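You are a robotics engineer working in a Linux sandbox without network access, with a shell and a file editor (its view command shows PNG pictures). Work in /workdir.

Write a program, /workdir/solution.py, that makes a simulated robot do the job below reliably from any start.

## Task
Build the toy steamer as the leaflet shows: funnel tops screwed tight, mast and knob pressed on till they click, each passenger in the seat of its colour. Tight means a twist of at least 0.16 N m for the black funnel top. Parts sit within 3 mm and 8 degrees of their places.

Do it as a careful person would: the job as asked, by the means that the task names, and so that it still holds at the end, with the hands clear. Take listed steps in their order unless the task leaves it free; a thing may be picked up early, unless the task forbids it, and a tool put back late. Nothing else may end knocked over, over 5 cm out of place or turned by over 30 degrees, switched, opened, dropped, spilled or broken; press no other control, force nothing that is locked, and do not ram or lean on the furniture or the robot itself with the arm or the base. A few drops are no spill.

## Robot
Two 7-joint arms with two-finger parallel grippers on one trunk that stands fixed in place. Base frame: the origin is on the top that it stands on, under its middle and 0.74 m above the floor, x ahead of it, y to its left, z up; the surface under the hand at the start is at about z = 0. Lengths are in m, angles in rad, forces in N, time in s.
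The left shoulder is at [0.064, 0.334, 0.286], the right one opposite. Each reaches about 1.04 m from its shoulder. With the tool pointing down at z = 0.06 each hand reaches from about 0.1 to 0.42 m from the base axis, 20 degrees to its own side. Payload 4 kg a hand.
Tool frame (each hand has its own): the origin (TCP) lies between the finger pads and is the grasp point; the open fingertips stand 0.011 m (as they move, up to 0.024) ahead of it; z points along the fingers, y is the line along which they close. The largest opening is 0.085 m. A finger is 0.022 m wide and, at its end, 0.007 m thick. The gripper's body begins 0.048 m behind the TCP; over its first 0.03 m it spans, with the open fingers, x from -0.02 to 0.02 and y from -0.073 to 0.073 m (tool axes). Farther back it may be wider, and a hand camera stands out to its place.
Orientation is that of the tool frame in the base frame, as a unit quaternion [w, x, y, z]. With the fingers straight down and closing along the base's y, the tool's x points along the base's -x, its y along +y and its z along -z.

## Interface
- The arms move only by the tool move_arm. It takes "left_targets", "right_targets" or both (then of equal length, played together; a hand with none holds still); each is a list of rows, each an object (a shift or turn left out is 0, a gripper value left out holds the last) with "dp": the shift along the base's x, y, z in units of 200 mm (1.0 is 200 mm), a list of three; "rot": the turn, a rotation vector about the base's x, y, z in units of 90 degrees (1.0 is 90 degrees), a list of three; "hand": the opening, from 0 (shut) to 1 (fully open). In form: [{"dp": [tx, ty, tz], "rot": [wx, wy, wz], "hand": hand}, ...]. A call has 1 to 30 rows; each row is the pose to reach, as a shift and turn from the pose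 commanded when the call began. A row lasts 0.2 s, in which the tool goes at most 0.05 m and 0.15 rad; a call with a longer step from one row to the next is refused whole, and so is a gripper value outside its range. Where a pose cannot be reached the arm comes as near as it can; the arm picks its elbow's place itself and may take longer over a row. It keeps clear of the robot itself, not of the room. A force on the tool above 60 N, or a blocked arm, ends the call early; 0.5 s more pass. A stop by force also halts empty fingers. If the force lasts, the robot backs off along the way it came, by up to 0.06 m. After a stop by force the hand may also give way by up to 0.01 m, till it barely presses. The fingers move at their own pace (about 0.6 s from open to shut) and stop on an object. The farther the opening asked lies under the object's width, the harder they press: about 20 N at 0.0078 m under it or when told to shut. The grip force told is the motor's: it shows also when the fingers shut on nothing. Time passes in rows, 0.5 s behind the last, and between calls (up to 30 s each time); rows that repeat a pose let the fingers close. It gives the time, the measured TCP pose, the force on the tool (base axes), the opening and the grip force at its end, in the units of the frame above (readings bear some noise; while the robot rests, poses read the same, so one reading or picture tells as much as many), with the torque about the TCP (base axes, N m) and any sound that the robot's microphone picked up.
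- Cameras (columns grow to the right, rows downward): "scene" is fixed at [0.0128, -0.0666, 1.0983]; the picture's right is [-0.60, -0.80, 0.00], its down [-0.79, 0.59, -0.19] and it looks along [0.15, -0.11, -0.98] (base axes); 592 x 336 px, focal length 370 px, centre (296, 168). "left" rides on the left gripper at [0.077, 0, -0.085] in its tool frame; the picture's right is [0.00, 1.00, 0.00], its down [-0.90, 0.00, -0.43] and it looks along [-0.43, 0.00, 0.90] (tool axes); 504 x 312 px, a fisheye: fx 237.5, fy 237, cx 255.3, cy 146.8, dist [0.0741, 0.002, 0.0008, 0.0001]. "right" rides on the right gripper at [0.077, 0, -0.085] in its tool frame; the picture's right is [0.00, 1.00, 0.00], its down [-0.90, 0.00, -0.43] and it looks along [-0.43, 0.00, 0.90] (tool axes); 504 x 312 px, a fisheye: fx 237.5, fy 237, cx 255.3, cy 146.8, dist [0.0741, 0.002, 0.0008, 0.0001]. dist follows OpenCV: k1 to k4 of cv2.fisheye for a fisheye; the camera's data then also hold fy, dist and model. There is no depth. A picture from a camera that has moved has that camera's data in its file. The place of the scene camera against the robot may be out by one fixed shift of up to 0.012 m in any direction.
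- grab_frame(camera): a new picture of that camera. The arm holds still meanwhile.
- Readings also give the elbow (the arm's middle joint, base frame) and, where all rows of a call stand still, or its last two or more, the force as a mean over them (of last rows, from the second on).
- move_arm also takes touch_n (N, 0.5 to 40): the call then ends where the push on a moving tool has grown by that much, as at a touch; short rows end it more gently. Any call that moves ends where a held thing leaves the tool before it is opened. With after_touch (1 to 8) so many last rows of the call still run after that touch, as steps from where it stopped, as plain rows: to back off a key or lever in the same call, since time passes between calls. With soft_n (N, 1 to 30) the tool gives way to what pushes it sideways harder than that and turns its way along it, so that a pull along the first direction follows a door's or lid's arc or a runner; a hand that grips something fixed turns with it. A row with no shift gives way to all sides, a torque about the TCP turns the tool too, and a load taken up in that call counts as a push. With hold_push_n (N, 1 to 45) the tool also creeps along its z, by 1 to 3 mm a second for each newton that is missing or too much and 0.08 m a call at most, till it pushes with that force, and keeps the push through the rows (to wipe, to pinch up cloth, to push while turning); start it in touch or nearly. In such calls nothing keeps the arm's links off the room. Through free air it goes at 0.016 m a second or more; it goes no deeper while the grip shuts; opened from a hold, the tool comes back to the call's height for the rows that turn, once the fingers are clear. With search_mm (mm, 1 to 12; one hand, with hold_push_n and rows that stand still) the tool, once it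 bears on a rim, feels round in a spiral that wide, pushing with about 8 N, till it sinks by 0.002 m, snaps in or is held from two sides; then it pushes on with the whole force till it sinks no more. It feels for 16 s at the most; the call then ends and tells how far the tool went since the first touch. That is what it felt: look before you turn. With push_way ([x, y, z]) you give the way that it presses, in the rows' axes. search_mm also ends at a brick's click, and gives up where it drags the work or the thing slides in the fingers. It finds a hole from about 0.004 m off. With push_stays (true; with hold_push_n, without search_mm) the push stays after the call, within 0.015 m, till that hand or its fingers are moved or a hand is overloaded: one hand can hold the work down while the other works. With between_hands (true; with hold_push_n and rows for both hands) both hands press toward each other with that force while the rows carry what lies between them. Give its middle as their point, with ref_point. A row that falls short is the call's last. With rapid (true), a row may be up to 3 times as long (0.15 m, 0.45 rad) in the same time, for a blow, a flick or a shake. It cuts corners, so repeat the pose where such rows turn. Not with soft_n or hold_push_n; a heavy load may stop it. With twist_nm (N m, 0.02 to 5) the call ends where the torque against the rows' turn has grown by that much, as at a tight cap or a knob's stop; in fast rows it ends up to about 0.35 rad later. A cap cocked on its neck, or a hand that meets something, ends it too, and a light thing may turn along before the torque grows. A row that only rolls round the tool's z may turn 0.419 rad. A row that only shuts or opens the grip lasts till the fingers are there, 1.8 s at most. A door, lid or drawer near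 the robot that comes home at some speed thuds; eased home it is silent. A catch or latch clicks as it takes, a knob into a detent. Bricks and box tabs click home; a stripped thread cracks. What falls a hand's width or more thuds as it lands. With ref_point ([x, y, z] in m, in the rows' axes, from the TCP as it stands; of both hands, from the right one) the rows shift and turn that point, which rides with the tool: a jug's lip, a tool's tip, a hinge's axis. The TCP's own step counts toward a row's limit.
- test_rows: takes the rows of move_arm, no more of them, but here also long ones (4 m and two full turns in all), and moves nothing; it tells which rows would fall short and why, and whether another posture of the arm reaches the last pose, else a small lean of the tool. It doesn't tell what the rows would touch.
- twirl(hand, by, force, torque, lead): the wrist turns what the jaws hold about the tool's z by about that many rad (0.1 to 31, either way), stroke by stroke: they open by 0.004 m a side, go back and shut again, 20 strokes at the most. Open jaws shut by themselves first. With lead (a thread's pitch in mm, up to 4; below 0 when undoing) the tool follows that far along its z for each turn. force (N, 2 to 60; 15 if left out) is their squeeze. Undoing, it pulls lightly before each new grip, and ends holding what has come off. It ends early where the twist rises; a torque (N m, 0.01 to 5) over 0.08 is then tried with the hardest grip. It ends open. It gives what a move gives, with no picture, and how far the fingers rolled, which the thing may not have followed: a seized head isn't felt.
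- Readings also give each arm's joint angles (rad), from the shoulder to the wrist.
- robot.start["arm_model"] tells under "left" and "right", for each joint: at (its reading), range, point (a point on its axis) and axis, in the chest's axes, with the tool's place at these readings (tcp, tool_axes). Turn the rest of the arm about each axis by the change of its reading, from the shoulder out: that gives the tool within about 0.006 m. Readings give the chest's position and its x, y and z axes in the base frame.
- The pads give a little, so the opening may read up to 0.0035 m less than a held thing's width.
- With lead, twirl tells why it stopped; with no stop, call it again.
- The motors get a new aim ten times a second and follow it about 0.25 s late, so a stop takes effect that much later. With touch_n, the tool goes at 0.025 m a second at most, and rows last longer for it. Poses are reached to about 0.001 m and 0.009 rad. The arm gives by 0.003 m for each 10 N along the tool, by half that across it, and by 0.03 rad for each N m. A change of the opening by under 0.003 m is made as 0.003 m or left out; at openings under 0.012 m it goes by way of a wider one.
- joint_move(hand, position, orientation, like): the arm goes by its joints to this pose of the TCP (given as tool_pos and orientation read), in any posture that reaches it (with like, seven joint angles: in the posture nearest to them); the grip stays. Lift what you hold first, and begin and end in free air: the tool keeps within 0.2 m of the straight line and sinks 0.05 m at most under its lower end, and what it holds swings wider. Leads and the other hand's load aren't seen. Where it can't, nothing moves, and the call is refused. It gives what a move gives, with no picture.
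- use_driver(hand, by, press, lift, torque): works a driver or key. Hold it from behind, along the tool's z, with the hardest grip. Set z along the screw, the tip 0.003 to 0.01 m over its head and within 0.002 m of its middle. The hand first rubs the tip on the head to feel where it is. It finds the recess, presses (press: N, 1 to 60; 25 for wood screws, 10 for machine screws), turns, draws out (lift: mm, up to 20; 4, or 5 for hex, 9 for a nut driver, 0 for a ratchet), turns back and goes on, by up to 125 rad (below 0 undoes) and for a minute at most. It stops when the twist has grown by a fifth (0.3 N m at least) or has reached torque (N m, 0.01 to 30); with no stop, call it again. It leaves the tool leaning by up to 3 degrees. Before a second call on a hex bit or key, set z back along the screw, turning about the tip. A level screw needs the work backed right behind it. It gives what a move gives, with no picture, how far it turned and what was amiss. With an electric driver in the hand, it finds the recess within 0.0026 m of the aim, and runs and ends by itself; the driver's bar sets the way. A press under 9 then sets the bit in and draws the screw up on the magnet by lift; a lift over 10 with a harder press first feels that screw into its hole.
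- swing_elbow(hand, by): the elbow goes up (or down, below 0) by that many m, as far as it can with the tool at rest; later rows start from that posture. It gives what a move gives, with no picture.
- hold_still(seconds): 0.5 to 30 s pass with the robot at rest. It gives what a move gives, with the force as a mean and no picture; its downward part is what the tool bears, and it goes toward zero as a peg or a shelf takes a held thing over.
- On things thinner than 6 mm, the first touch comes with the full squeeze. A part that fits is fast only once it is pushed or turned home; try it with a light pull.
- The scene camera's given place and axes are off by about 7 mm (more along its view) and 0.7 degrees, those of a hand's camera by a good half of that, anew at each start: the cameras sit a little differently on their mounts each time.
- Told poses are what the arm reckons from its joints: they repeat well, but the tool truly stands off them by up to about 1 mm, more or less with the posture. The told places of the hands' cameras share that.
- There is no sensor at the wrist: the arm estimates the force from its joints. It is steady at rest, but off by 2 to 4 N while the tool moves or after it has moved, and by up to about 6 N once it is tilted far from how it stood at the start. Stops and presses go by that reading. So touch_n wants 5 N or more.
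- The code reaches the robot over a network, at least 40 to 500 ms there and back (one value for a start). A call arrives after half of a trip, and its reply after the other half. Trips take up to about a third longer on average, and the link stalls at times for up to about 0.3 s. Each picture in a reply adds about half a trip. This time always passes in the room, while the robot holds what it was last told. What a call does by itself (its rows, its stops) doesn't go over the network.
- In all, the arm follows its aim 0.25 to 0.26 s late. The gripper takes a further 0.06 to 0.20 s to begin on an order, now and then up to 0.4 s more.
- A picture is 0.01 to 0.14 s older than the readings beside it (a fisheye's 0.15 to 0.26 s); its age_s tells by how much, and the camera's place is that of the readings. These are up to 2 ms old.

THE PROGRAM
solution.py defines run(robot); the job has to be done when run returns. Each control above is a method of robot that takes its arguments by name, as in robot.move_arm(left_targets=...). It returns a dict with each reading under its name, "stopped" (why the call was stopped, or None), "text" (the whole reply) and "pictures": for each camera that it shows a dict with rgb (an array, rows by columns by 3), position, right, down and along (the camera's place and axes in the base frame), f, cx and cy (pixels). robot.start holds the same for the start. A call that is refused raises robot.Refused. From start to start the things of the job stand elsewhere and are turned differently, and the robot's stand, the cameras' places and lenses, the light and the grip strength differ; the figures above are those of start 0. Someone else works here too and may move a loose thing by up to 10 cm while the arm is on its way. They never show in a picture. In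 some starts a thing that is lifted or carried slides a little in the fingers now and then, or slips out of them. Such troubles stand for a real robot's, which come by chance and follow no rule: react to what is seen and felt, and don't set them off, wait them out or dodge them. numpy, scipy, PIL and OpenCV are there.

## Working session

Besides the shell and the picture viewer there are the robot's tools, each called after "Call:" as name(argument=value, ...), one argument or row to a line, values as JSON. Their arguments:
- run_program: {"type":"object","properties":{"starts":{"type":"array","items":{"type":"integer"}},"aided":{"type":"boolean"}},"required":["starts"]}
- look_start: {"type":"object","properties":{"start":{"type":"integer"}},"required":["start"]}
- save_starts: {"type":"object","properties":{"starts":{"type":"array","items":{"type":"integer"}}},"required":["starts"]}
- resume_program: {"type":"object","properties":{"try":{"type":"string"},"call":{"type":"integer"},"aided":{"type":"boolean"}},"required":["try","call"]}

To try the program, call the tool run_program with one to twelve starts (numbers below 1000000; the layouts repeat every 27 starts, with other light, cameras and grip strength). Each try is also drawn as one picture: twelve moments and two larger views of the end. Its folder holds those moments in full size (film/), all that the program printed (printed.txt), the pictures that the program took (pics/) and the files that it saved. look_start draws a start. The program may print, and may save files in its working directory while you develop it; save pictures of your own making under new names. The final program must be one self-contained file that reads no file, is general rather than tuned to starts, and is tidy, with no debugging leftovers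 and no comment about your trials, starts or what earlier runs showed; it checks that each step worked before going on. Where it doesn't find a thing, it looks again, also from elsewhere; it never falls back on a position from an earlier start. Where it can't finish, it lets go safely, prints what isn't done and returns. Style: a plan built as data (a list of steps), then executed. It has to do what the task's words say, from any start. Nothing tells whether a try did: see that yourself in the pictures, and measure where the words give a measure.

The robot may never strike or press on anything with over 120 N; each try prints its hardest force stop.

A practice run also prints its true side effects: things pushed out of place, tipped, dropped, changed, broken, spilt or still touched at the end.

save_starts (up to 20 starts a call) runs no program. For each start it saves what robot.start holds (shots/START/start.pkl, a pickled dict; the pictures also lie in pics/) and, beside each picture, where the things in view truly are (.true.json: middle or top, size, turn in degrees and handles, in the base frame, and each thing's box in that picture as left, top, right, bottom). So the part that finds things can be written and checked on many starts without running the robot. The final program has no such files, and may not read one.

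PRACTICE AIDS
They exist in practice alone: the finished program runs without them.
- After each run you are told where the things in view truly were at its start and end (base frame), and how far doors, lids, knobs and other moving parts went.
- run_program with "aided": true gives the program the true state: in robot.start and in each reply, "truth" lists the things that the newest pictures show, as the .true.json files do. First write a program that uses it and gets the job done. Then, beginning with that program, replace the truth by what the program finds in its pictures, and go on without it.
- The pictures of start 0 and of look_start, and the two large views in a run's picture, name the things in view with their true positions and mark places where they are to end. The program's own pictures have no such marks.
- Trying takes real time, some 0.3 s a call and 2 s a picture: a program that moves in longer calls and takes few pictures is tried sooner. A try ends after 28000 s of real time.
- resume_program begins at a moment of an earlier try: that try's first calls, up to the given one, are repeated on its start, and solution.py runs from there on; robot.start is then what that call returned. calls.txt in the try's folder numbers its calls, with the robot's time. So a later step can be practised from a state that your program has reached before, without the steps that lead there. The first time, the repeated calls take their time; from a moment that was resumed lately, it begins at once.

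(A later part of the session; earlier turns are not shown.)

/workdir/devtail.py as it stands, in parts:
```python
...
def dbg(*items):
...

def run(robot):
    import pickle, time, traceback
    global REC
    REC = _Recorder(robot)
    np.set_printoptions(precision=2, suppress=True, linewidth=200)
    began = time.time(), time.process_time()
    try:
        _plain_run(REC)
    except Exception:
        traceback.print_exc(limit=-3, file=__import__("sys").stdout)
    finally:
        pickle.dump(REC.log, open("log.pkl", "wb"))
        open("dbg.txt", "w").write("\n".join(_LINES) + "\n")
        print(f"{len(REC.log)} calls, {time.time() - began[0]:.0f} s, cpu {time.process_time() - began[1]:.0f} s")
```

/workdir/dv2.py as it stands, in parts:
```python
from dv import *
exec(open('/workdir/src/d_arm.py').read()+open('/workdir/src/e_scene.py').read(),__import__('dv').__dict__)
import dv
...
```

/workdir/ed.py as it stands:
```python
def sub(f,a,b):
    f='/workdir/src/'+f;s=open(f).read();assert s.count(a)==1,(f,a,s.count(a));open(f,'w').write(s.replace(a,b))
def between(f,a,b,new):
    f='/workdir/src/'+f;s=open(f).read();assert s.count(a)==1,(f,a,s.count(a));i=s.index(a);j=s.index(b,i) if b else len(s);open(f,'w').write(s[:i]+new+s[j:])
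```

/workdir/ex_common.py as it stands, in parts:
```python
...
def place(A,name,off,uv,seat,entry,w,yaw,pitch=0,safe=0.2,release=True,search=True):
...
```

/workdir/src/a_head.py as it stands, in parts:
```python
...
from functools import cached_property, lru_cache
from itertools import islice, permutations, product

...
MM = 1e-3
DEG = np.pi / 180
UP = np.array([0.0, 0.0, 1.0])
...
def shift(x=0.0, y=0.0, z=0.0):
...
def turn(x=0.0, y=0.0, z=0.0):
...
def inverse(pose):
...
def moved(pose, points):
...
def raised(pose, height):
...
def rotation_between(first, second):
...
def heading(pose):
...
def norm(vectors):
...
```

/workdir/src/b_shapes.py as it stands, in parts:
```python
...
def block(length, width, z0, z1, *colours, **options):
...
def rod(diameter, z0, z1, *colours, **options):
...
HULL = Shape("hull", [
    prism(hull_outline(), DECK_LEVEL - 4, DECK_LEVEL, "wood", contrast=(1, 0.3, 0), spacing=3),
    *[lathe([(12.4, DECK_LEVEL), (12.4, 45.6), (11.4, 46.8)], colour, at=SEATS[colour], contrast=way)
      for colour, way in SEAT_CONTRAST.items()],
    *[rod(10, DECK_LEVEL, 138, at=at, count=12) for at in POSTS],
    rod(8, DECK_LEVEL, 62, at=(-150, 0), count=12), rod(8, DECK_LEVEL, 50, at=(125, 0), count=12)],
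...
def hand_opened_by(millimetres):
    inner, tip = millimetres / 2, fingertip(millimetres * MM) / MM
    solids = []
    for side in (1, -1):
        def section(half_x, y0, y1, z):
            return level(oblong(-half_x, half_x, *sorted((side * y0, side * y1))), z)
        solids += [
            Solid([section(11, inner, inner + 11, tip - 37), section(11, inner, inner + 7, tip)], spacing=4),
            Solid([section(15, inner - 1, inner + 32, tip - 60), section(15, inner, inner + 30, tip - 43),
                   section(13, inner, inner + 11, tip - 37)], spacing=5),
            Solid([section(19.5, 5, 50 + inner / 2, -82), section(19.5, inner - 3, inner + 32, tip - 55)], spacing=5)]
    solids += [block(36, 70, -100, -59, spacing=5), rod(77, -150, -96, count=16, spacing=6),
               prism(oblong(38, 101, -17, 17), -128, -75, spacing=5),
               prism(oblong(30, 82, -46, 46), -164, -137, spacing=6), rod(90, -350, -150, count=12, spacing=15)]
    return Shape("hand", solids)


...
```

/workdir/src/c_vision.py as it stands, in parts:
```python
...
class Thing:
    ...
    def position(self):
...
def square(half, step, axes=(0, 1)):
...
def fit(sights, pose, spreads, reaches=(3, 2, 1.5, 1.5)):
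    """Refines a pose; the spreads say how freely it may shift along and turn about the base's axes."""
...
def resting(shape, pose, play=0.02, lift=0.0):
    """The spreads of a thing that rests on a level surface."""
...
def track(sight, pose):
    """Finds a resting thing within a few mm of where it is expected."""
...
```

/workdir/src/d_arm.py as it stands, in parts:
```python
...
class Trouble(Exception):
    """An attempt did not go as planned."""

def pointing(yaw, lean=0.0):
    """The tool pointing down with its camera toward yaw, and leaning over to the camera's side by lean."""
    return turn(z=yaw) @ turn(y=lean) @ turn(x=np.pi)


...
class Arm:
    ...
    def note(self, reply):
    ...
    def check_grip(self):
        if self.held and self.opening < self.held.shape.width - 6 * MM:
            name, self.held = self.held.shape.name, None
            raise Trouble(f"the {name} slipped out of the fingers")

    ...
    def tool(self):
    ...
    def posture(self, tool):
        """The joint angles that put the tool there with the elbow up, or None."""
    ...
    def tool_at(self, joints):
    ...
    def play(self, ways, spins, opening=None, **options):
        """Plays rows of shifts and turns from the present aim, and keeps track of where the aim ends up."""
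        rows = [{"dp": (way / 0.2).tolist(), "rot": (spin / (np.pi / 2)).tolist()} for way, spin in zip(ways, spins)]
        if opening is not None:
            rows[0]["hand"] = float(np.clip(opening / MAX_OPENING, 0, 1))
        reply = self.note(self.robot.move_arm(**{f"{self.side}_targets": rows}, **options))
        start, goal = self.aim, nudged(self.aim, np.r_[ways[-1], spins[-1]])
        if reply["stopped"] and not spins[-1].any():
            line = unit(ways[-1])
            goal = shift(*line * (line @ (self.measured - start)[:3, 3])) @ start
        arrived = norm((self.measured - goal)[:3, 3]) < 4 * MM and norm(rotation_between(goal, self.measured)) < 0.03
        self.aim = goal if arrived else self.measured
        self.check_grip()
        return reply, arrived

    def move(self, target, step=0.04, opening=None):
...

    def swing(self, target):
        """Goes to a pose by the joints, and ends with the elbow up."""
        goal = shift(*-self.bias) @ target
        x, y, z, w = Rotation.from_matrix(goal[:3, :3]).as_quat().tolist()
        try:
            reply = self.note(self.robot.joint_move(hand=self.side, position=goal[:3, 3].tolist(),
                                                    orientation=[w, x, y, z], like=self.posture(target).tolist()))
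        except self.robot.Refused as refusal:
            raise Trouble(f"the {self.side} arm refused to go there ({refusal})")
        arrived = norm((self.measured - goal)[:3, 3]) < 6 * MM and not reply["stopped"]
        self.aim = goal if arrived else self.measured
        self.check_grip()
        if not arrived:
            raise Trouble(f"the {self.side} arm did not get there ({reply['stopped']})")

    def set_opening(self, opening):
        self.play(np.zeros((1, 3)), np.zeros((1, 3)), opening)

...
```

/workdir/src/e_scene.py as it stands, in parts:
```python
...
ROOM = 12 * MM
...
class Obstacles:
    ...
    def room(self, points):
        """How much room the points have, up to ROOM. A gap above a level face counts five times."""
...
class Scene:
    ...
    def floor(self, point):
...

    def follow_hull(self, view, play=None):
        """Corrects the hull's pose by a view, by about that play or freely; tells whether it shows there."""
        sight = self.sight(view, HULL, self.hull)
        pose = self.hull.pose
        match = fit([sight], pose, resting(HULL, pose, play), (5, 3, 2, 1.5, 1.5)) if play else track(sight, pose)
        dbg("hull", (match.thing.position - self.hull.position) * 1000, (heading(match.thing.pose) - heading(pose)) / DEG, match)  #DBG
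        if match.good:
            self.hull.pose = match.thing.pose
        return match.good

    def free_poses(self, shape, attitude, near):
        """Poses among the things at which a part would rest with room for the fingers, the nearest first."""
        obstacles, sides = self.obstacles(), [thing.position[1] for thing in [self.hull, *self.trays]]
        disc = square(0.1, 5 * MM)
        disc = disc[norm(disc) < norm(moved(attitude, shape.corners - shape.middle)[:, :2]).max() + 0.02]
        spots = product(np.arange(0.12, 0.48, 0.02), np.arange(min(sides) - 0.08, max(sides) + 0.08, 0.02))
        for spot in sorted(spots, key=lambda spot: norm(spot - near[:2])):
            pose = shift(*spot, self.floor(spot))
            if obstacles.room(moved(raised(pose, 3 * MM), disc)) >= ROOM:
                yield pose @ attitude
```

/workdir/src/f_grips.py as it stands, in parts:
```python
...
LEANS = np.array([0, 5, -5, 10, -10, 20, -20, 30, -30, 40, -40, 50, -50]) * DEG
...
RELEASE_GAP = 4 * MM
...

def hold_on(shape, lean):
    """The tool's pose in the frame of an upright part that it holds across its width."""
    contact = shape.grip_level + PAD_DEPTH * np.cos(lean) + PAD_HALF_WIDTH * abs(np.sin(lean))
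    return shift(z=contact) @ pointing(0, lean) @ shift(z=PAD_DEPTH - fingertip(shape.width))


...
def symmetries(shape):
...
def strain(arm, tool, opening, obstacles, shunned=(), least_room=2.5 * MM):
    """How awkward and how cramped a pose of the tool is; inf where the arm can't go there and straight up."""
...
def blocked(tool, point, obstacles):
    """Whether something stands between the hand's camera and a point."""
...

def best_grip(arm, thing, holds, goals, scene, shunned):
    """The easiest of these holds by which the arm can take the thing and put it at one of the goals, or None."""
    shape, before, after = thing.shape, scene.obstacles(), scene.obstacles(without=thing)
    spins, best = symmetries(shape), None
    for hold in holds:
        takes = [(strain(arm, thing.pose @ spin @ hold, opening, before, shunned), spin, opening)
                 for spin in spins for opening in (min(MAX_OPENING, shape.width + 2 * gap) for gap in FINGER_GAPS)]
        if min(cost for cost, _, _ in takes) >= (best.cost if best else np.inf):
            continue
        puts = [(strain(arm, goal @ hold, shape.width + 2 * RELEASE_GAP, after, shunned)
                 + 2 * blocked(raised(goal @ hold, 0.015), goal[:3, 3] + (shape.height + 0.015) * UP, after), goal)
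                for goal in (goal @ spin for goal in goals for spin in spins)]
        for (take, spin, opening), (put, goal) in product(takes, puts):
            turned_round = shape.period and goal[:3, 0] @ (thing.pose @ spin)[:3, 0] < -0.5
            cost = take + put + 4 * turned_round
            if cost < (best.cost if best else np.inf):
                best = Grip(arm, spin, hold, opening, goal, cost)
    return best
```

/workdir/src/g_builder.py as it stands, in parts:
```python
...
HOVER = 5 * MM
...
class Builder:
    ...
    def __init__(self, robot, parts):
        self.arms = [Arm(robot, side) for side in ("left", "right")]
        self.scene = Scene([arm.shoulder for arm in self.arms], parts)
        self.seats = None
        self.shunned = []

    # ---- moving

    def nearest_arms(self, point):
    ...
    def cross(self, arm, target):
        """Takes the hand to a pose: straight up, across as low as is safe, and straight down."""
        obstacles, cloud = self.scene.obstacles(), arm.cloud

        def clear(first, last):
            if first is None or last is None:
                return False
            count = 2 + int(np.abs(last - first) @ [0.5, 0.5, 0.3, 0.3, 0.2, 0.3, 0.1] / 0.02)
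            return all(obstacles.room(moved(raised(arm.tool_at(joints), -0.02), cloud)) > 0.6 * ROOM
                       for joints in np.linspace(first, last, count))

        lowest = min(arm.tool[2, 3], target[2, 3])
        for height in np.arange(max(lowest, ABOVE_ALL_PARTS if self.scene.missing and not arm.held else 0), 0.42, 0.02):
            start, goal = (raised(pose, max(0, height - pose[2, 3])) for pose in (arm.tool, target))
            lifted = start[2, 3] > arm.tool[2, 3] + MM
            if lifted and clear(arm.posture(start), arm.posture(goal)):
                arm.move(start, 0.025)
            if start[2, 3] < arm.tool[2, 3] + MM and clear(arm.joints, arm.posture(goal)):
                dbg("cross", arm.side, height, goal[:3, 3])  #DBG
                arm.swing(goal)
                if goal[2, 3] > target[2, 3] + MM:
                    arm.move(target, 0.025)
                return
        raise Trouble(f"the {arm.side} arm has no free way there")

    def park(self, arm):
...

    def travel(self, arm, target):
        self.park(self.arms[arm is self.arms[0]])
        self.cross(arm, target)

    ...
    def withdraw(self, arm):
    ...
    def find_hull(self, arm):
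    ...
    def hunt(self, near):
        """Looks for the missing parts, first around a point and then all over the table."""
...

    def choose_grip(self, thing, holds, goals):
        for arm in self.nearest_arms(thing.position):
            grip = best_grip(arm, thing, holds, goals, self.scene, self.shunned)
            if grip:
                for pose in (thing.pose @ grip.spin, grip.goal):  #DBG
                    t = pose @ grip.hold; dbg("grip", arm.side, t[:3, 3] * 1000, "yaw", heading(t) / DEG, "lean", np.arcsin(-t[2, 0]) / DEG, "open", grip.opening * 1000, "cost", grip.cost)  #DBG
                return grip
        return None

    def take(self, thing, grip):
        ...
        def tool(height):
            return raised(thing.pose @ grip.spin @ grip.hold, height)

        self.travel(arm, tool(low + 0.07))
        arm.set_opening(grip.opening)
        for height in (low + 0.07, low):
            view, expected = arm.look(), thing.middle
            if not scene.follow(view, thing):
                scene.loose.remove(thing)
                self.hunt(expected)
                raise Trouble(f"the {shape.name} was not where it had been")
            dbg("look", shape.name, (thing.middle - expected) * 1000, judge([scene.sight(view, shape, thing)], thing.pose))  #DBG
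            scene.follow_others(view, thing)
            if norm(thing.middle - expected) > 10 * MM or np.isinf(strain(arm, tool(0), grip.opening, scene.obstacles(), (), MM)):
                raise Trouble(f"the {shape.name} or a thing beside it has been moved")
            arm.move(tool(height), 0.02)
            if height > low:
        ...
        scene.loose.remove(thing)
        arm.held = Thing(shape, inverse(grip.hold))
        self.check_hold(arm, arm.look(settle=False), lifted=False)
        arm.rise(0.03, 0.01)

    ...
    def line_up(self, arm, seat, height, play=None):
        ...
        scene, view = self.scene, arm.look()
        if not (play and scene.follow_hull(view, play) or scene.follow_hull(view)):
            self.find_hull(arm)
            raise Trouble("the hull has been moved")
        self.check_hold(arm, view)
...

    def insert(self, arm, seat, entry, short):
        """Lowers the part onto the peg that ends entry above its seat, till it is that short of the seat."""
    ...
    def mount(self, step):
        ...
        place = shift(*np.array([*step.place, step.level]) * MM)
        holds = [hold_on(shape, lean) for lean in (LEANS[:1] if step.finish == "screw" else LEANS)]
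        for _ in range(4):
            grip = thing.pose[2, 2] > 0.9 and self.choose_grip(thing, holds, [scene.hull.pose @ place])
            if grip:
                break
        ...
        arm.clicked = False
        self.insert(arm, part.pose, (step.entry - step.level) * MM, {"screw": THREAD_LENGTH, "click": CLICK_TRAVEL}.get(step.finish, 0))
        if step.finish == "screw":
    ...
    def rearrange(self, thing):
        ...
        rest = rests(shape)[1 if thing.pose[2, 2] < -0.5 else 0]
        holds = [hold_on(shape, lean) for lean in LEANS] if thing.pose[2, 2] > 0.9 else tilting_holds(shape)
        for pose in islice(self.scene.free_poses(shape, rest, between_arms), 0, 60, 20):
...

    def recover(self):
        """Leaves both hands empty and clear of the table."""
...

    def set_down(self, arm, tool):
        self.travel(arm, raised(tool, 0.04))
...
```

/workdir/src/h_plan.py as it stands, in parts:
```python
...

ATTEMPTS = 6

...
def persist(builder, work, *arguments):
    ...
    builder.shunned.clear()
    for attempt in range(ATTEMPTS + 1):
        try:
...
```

```bash
cd /workdir && python - <<'E'
from ed import *
sub('b_shapes.py','''rod(90, -350, -150, count=12, spacing=15)]''','''rod(90, -350, -150, count=12, spacing=15),
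               block(40, 70, -78, -48, spacing=5)]''')
between('d_arm.py','''    def swing(self, target):''','''    def set_opening''','''    def swing(self, target, joints, splits=2):
        """Goes to a pose by the joints and ends near these angles; a way too wide for one go is split."""
        goal = shift(*-self.bias) @ target
        x, y, z, w = Rotation.from_matrix(goal[:3, :3]).as_quat().tolist()
        try:
            reply = self.note(self.robot.joint_move(hand=self.side, position=goal[:3, 3].tolist(),
                                                    orientation=[w, x, y, z], like=joints.tolist()))
        except self.robot.Refused as refusal:
            if not splits:
                raise Trouble(f"the {self.side} arm refused to go there ({refusal})")
            halfway = (self.joints + joints) / 2
            self.swing(self.tool_at(halfway), halfway, splits - 1)
            return self.swing(target, joints, splits - 1)
        if not self.arrive(goal, 6 * MM) or reply["stopped"]:
            raise Trouble(f"the {self.side} arm did not get there ({reply['stopped']})")

''')
sub('d_arm.py','''        arrived = norm((self.measured - goal)[:3, 3]) < 4 * MM and norm(rotation_between(goal, self.measured)) < 0.03
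        self.aim = goal if arrived else self.measured
        self.check_grip()
        return reply, arrived
''','''        return reply, self.arrive(goal, 4 * MM)

    def arrive(self, goal, tolerance):
        """Takes the goal as the aim if the tool is there, else the place where it comes to rest; tells which."""
        arrived = norm((self.measured - goal)[:3, 3]) < tolerance and norm(rotation_between(goal, self.measured)) < 0.03
        if not arrived:
            self.note(self.robot.hold_still(seconds=1.0))
        self.aim = goal if arrived else self.measured
        self.check_grip()
        return arrived
''')
sub('d_arm.py','''            name, self.held = self.held.shape.name, None
            raise Trouble(f"the {name} slipped out of the fingers")''','''            name, self.held = self.held.shape.name, None
            raise Lost(f"the {name} slipped out of the fingers", self.tool[:3, 3])''')
sub('d_arm.py','''def pointing(''','''class Lost(Trouble):
    """A part went missing near a place."""

    def __init__(self, message, place):
        super().__init__(message)
        self.place = place


def pointing(''')
sub('g_builder.py','''                arm.swing(goal)
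''','''                arm.swing(goal, arm.posture(goal))
''')
sub('f_grips.py','''def hold_on(shape, lean):
    """The tool's pose in the frame of an upright part that it holds across its width."""
    contact = shape.grip_level + ''','''def hold_on(shape, lean, level):
    """The tool's pose in the frame of an upright part that it holds across its width, the fingertips at a level."""
    contact = level + ''')
sub('f_grips.py','''def best_grip(arm, thing, holds, goals, scene, shunned):
    """The easiest of these holds by which the arm can take the thing and put it at one of the goals, or None."""''','''def best_grip(arm, thing, holds, goals, hover, scene, shunned):
    """The easiest of these holds by which the arm can take the thing and put it at one of the goals, or None.

    The camera should see the thing while it hovers over the goal.
    """''')
sub('f_grips.py','''blocked(raised(goal @ hold, 0.015), goal[:3, 3] + (shape.height + 0.015) * UP, after)''','''blocked(raised(goal @ hold, hover), goal[:3, 3] + (shape.height + hover) * UP, after)''')
between('e_scene.py','''    def follow_hull''',None,'''    def follow_hull(self, view, play=None):
        """Corrects the hull's pose by a view, by about that play if that will do; tells whether it shows."""
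        sight, pose = self.sight(view, HULL, self.hull), self.hull.pose
        match = fit([sight], pose, resting(HULL, pose, play), (5, 3, 2, 1.5, 1.5)) if play else None
        if not (match and match.good and match.on_edges > 0.65):
            match = max(filter(None, [match, track(sight, pose)]), key=lambda one: one.score)
        dbg("hull", (match.thing.position - self.hull.position) * 1000, (heading(match.thing.pose) - heading(pose)) / DEG, match)  #DBG
        if match.good:
            self.hull.pose = match.thing.pose
        return match.good

    def free_poses(self, shape, attitude, near):
        """Poses on the bare table at which a part would rest with room around it, the nearest first."""
        obstacles, sides = self.obstacles(), [thing.position[1] for thing in [self.hull, *self.trays]]
        cloud = moved(raised(attitude, 3 * MM), shape.cloud)
        spots = product(np.arange(0.12, 0.48, 0.02), np.arange(min(sides) - 0.08, max(sides) + 0.08, 0.02))
        for spot in sorted(spots, key=lambda spot: norm(spot - near[:2])):
            if all(obstacles.room(cloud + [*spot, 0] + aside) >= ROOM for aside in square(0.012, 0.012)):
                yield shift(*spot) @ attitude


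''')
sub('g_builder.py','''        self.shunned = []
''','''        self.shunned = []
        self.taken_from = None
''')
sub('g_builder.py','''    def travel(self, arm, target):
        self.park(self.arms[arm is self.arms[0]])''','''    def other(self, arm):
        return self.arms[arm is self.arms[0]]

    def travel(self, arm, target):
        self.park(self.other(arm))''')
sub('g_builder.py','''    def choose_grip(self, thing, holds, goals):
        for arm in self.nearest_arms(thing.position):
            grip = best_grip(arm, thing, holds, goals, self.scene, self.shunned)''','''    def upright_holds(self, thing, leans):
        level = max(thing.shape.grip_level, self.scene.floor(thing.position) + 2 * MM - thing.position[2])
        return [hold_on(thing.shape, lean, level) for lean in leans]

    def choose_grip(self, thing, holds, goals, hover=HOVER):
        for arm in self.nearest_arms(thing.position):
            grip = best_grip(arm, thing, holds, goals, hover, self.scene, self.shunned)''')
sub('g_builder.py','''                scene.loose.remove(thing)
                self.hunt(expected)
                raise Trouble(f"the {shape.name} was not where it had been")''','''                scene.loose.remove(thing)
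                raise Lost(f"the {shape.name} was not where it had been", expected)''')
sub('g_builder.py','''        arm.held = Thing(shape, inverse(grip.hold))
''','''        arm.held, self.taken_from = Thing(shape, inverse(grip.hold)), thing.pose @ grip.spin
''')
sub('g_builder.py','''        if not (play and scene.follow_hull(view, play) or scene.follow_hull(view)):
            self.find_hull(arm)
''','''        if not scene.follow_hull(view, play):
            self.withdraw(arm)
            self.find_hull(self.other(arm))
''')
sub('g_builder.py','''        holds = [hold_on(shape, lean) for lean in (LEANS[:1] if step.finish == "screw" else LEANS)]
        for _ in range(4):
            grip = thing.pose[2, 2] > 0.9 and self.choose_grip(thing, holds, [scene.hull.pose @ place])
''','''        entry, leans = (step.entry - step.level) * MM, LEANS[:1] if step.finish == "screw" else LEANS
        for _ in range(4):
            grip = thing.pose[2, 2] > 0.9 and self.choose_grip(thing, self.upright_holds(thing, leans),
                                                               [scene.hull.pose @ place], entry + HOVER)
''')
sub('g_builder.py','''self.insert(arm, part.pose, (step.entry - step.level) * MM, ''','''self.insert(arm, part.pose, entry, ''')
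sub('g_builder.py','''[hold_on(shape, lean) for lean in LEANS] if thing''','''self.upright_holds(thing, LEANS) if thing''')
between('g_builder.py','''    def recover(self):''','''    def set_down''','''    def recover(self, trouble):
        """Leaves both hands empty and clear of the table, and looks for a part that got lost."""
        for arm in self.arms:
            if arm.held:
                self.withdraw(arm)
                self.put_down(arm)
            self.withdraw(arm)
        if isinstance(trouble, Lost):
            self.hunt(trouble.place)

    def put_down(self, arm):
        """Puts the part in the hand back where it was taken from, or else on the nearest free spot."""
        scene, shape, obstacles = self.scene, arm.held.shape, self.scene.obstacles()
        upright = turn(z=heading(self.taken_from))
        for pose in chain([self.taken_from], scene.free_poses(shape, upright, arm.tool[:3, 3])):
            tools = [pose @ spin @ inverse(arm.held.pose) for spin in ([np.eye(4)] if shape.period else symmetries(shape))]
            strains = [strain(arm, tool, shape.width + 2 * RELEASE_GAP, obstacles, (), MM) for tool in tools]
            if np.isfinite(min(strains)):
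                return self.set_down(arm, tools[np.argmin(strains)])
        raise Trouble(f"there is no free spot for the {shape.name}")

''')
sub('a_head.py','import islice,','import chain, islice,')
between('h_plan.py','''    for attempt in range(ATTEMPTS + 1):''','''def run(''','''    last = None
    for attempt in range(ATTEMPTS + 1):
        try:
            if last:
                builder.recover(last)
            if attempt < ATTEMPTS:
                work(*arguments)
                return True
        except Trouble as trouble:
            last = trouble
            print(f"Trouble: {trouble}.")
            dbg("TROUBLE", trouble)  #DBG
    return False


''')
sub('h_plan.py','ATTEMPTS = 6','ATTEMPTS = 8')
E
cat >> devtail.py <<'E'


import builtins as _builtins
_SAID = []


def print(*items):
    text = " ".join(map(str, items))
    if text.startswith("Trouble"):
        _SAID.append(text)
        if _SAID.count(text) > 1:
            return
    _builtins.print(text[:110])
E
./build.sh dev
```

```text
1733 solution.py
```

Call:
run_program(
  starts=[25,1,3,8],
  aided=true,
)

```text
start 25: the program ran to its end; ended at 2145 s after 967 calls; force stops 0; side effects: none; picture: runs/016_start25/film.png
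truly, at the start (base frame, m): toy steamer hull middle [0.3, -0.15, 0.069], turned -90.0 degrees; orange lifeboat middle [0.292, 0.207, 0.013], turned -90.0 degrees; orange lifeboat middle [0.292, 0.124, 0.013], turned -90.0 degrees; white saloon block middle [0.455, 0.195, 0.02], turned -90.0 degrees; blue upper deck middle [0.37, 0.195, 0.017], turned -90.0 degrees; tall wheelhouse middle [0.452, -0.423, 0.032], turned -90.0 degrees; low yellow cabin middle [0.292, 0.277, 0.019], turned -90.0 degrees; red funnel middle [0.225, 0.267, 0.022], turned -90.0 degrees; white funnel band middle [0.378, -0.423, 0.011], turned -90.0 degrees; red funnel middle [0.225, 0.195, 0.022], turned -90.0 degrees; white funnel band middle [0.304, -0.423, 0.011], turned -90.0 degrees; green lookout basket middle [0.378, -0.567, 0.013], turned -90.0 degrees; green peg passenger middle [0.304, -0.567, 0.03], turned -90.0 degrees; yellow peg passenger middle [0.23, -0.423, 0.03], turned -90.0 degrees; purple peg passenger middle [0.23, -0.495, 0.03], turned -90.0 degrees; blue peg passenger middle [0.23, -0.567, 0.03], turned -90.0 degrees
truly, at the end (base frame, m): toy steamer hull middle [0.299, -0.15, 0.069], turned -90.0 degrees; orange lifeboat middle [0.256, -0.131, 0.048], turned -90.0 degrees; orange lifeboat middle [0.344, -0.131, 0.048], turned -90.0 degrees; white saloon block middle [0.3, -0.132, 0.055], turned -90.0 degrees; blue upper deck middle [0.299, -0.132, 0.074], turned -90.0 degrees; tall wheelhouse middle [0.3, -0.218, 0.067], turned -90.0 degrees; low yellow cabin middle [0.299, -0.046, 0.054], turned -90.0 degrees; red funnel middle [0.3, -0.101, 0.095], turned -158.0 degrees; red funnel middle [0.3, -0.162, 0.095], turned -106.0 degrees; green lookout basket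 middle [0.378, -0.567, 0.013], turned -90.0 degrees; green peg passenger middle [0.304, -0.567, 0.03], turned -90.0 degrees; yellow peg passenger middle [0.23, -0.423, 0.03], turned -90.0 degrees; purple peg passenger middle [0.23, -0.495, 0.03], turned -90.0 degrees; blue peg passenger middle [0.23, -0.567, 0.03], turned -90.0 degrees; striped lifebuoy middle [0.298, 0.002, 0.046], turned -38.0 degrees; black funnel top middle [0.299, -0.102, 0.135], turned -9.0 degrees
Trouble: the lifeboat or a thing beside it has been moved.
Trouble: the funnel slipped out of the fingers.
Trouble: the funnel band did not go on.
Trouble: the left arm cannot look there.
Trouble: the lifebuoy is nowhere to be seen.
Not mounted: lifebuoy, mast, basket, knob, blue passenger, purple passenger, yellow passenger, green passenger
968 calls, 2765 s, cpu 129 s

start 1: the program ran to its end; ended at 634 s after 373 calls; force stops 0; side effects: ts top1 is still touched; picture: runs/016_start1/film.png
truly, at the start (base frame, m): toy steamer hull middle [0.313, -0.164, 0.069], turned -93.0 degrees; orange lifeboat middle [0.292, 0.207, 0.013], turned -90.0 degrees; orange lifeboat middle [0.292, 0.124, 0.013], turned -90.0 degrees; white saloon block middle [0.455, 0.195, 0.02], turned -90.0 degrees; blue upper deck middle [0.37, 0.195, 0.017], turned -90.0 degrees; tall wheelhouse middle [0.452, -0.423, 0.032], turned -90.0 degrees; low yellow cabin middle [0.292, 0.277, 0.019], turned -90.0 degrees; red funnel middle [0.128, 0.247, 0.017], turned -127.0 degrees; white funnel band middle [0.378, -0.423, 0.011], turned -90.0 degrees; red funnel middle [0.225, 0.195, 0.022], turned -90.0 degrees; white funnel band middle [0.304, -0.423, 0.011], turned -90.0 degrees; green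 lookout basket middle [0.378, -0.567, 0.013], turned -90.0 degrees; green peg passenger middle [0.304, -0.567, 0.03], turned -90.0 degrees; yellow peg passenger middle [0.23, -0.423, 0.03], turned -90.0 degrees; purple peg passenger middle [0.23, -0.495, 0.03], turned -90.0 degrees; blue peg passenger middle [0.23, -0.567, 0.03], turned -90.0 degrees
truly, at the end (base frame, m): toy steamer hull middle [0.313, -0.164, 0.069], turned -93.0 degrees; orange lifeboat middle [0.27, -0.144, 0.048], turned -93.0 degrees; orange lifeboat middle [0.358, -0.149, 0.048], turned -93.0 degrees; white saloon block middle [0.314, -0.147, 0.055], turned -93.0 degrees; blue upper deck middle [0.315, -0.147, 0.074], turned -93.0 degrees; tall wheelhouse middle [0.31, -0.233, 0.067], turned -93.0 degrees; low yellow cabin middle [0.319, -0.061, 0.054], turned -93.0 degrees; red funnel middle [0.316, -0.116, 0.095], turned -54.0 degrees; white funnel band middle [0.315, -0.117, 0.118], turned 19.0 degrees; red funnel middle [0.313, -0.176, 0.095], turned -107.0 degrees; white funnel band middle [0.312, -0.177, 0.118], turned 4.0 degrees; green lookout basket middle [0.378, -0.567, 0.013], turned -90.0 degrees; green peg passenger middle [0.304, -0.567, 0.03], turned -90.0 degrees; yellow peg passenger middle [0.23, -0.423, 0.03], turned -90.0 degrees; purple peg passenger middle [0.23, -0.495, 0.03], turned -90.0 degrees; blue peg passenger middle [0.23, -0.567, 0.03], turned -90.0 degrees
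Trouble: the funnel top cannot be mounted as it is held.
Trouble: there is no free spot for the funnel top.
Not mounted: funnel top, funnel top, lifebuoy, mast, basket, knob, blue passenger, purple passenger, yellow pa
374 calls, 785 s, cpu 60 s

start 3: the program ran to its end; ended at 2438 s after 993 calls; force stops 0; side effects: none; picture: runs/016_start3/film.png
truly, at the start (base frame, m): toy steamer hull middle [0.3, -0.2, 0.069], turned -90.0 degrees; orange lifeboat middle [0.292, 0.157, 0.013], turned -90.0 degrees; orange lifeboat middle [0.292, 0.074, 0.013], turned -90.0 degrees; white saloon block middle [0.455, 0.145, 0.02], turned -90.0 degrees; blue upper deck middle [0.37, 0.145, 0.017], turned -90.0 degrees; tall wheelhouse middle [0.452, -0.473, 0.032], turned -90.0 degrees; low yellow cabin middle [0.292, 0.227, 0.019], turned -90.0 degrees; red funnel middle [0.099, 0.221, 0.017], turned -153.0 degrees; white funnel band middle [0.378, -0.473, 0.011], turned -90.0 degrees; red funnel middle [0.225, 0.145, 0.022], turned -90.0 degrees; white funnel band middle [0.304, -0.473, 0.011], turned -90.0 degrees; green lookout basket middle [0.378, -0.617, 0.013], turned -90.0 degrees; green peg passenger middle [0.304, -0.617, 0.03], turned -90.0 degrees; yellow peg passenger middle [0.23, -0.473, 0.03], turned -90.0 degrees; purple peg passenger middle [0.23, -0.545, 0.03], turned -90.0 degrees; blue peg passenger middle [0.23, -0.617, 0.03], turned -90.0 degrees
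truly, at the end (base frame, m): toy steamer hull middle [0.3, -0.2, 0.069], turned -90.0 degrees; orange lifeboat middle [0.257, -0.182, 0.048], turned -90.0 degrees; orange lifeboat middle [0.344, -0.181, 0.048], turned -90.0 degrees; white saloon block middle [0.301, -0.182, 0.055], turned -90.0 degrees; blue upper deck middle [0.3, -0.182, 0.074], turned -90.0 degrees; tall wheelhouse middle [0.3, -0.268, 0.067], turned -90.0 degrees; low yellow cabin middle [0.3, -0.096, 0.054], turned -90.0 degrees; red funnel middle [0.301, -0.152, 0.095], turned -63.0 degrees; red funnel middle [0.3, -0.212, 0.095], turned 95.0 degrees; green lookout basket middle [0.378, -0.617, 0.013], turned -90.0 degrees; green peg passenger middle [0.304, -0.617, 0.03], turned -90.0 degrees; yellow peg passenger middle [0.23, -0.473, 0.03], turned -90.0 degrees; purple peg passenger middle [0.23, -0.545, 0.03], turned -90.0 degrees; blue peg passenger middle [0.23, -0.617, 0.03], turned -90.0 degrees; striped lifebuoy middle [0.299, -0.049, 0.046], turned -39.0 degrees; black funnel top middle [0.3, -0.152, 0.135], turned -21.0 degrees
Trouble: the lifeboat or a thing beside it has been moved.
Trouble: the funnel did not go on.
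Trouble: the funnel band did not go on.
Trouble: the left arm cannot look there.
Trouble: the lifebuoy is nowhere to be seen.
Not mounted: lifebuoy, mast, basket, knob, blue passenger, purple passenger, yellow passenger, green passenger
994 calls, 2940 s, cpu 133 s

start 8: the program ran to its end; ended at 1189 s after 520 calls; force stops 0; side effects: ts top0 is still touched; picture: runs/016_start8/film.png
truly, at the start (base frame, m): toy steamer hull middle [0.306, -0.165, 0.069], turned -88.0 degrees; orange lifeboat middle [0.292, 0.207, 0.013], turned -90.0 degrees; orange lifeboat middle [0.292, 0.124, 0.013], turned -90.0 degrees; white saloon block middle [0.455, 0.195, 0.02], turned -90.0 degrees; blue upper deck middle [0.37, 0.195, 0.017], turned -90.0 degrees; tall wheelhouse middle [0.452, -0.423, 0.032], turned -90.0 degrees; low yellow cabin middle [0.292, 0.277, 0.019], turned -90.0 degrees; red funnel middle [0.199, 0.265, 0.022], turned -7.0 degrees; white funnel band middle [0.378, -0.423, 0.011], turned -90.0 degrees; red funnel middle [0.072, 0.225, 0.017], turned -118.0 degrees; white funnel band middle [0.304, -0.423, 0.011], turned -90.0 degrees; green lookout basket middle [0.378, -0.567, 0.013], turned -90.0 degrees; green peg passenger middle [0.304, -0.567, 0.03], turned -90.0 degrees; yellow peg passenger middle [0.23, -0.423, 0.03], turned -90.0 degrees; purple peg passenger middle [0.23, -0.495, 0.03], turned -90.0 degrees; blue peg passenger middle [0.23, -0.567, 0.03], turned -90.0 degrees
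truly, at the end (base frame, m): toy steamer hull middle [0.306, -0.166, 0.069], turned -89.0 degrees; orange lifeboat middle [0.262, -0.149, 0.048], turned -89.0 degrees; orange lifeboat middle [0.35, -0.147, 0.048], turned -89.0 degrees; white saloon block middle [0.306, -0.149, 0.055], turned -89.0 degrees; blue upper deck middle [0.306, -0.149, 0.074], turned -89.0 degrees; tall wheelhouse middle [0.308, -0.235, 0.067], turned -88.0 degrees; low yellow cabin middle [0.304, -0.063, 0.054], turned -89.0 degrees; red funnel middle [0.306, -0.178, 0.095], turned -97.0 degrees; white funnel band middle [0.306, -0.118, 0.118], turned 23.0 degrees; red funnel middle [0.306, -0.118, 0.095], turned -26.0 degrees; white funnel band middle [0.306, -0.179, 0.118], turned 52.0 degrees; green lookout basket middle [0.378, -0.567, 0.013], turned -90.0 degrees; green peg passenger middle [0.304, -0.567, 0.03], turned -90.0 degrees; yellow peg passenger middle [0.23, -0.423, 0.03], turned -90.0 degrees; purple peg passenger middle [0.23, -0.495, 0.03], turned -90.0 degrees; blue peg passenger middle [0.23, -0.567, 0.03], turned -90.0 degrees
Trouble: the funnel band did not go on.
Trouble: the funnel top was not where it had been.
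Trouble: the funnel top cannot be mounted as it is held.
Trouble: there is no free spot for the funnel top.
Not mounted: funnel top, lifebuoy, mast, basket, knob, blue passenger, purple passenger, yellow passenger, gre
521 calls, 1647 s, cpu 89 s
```

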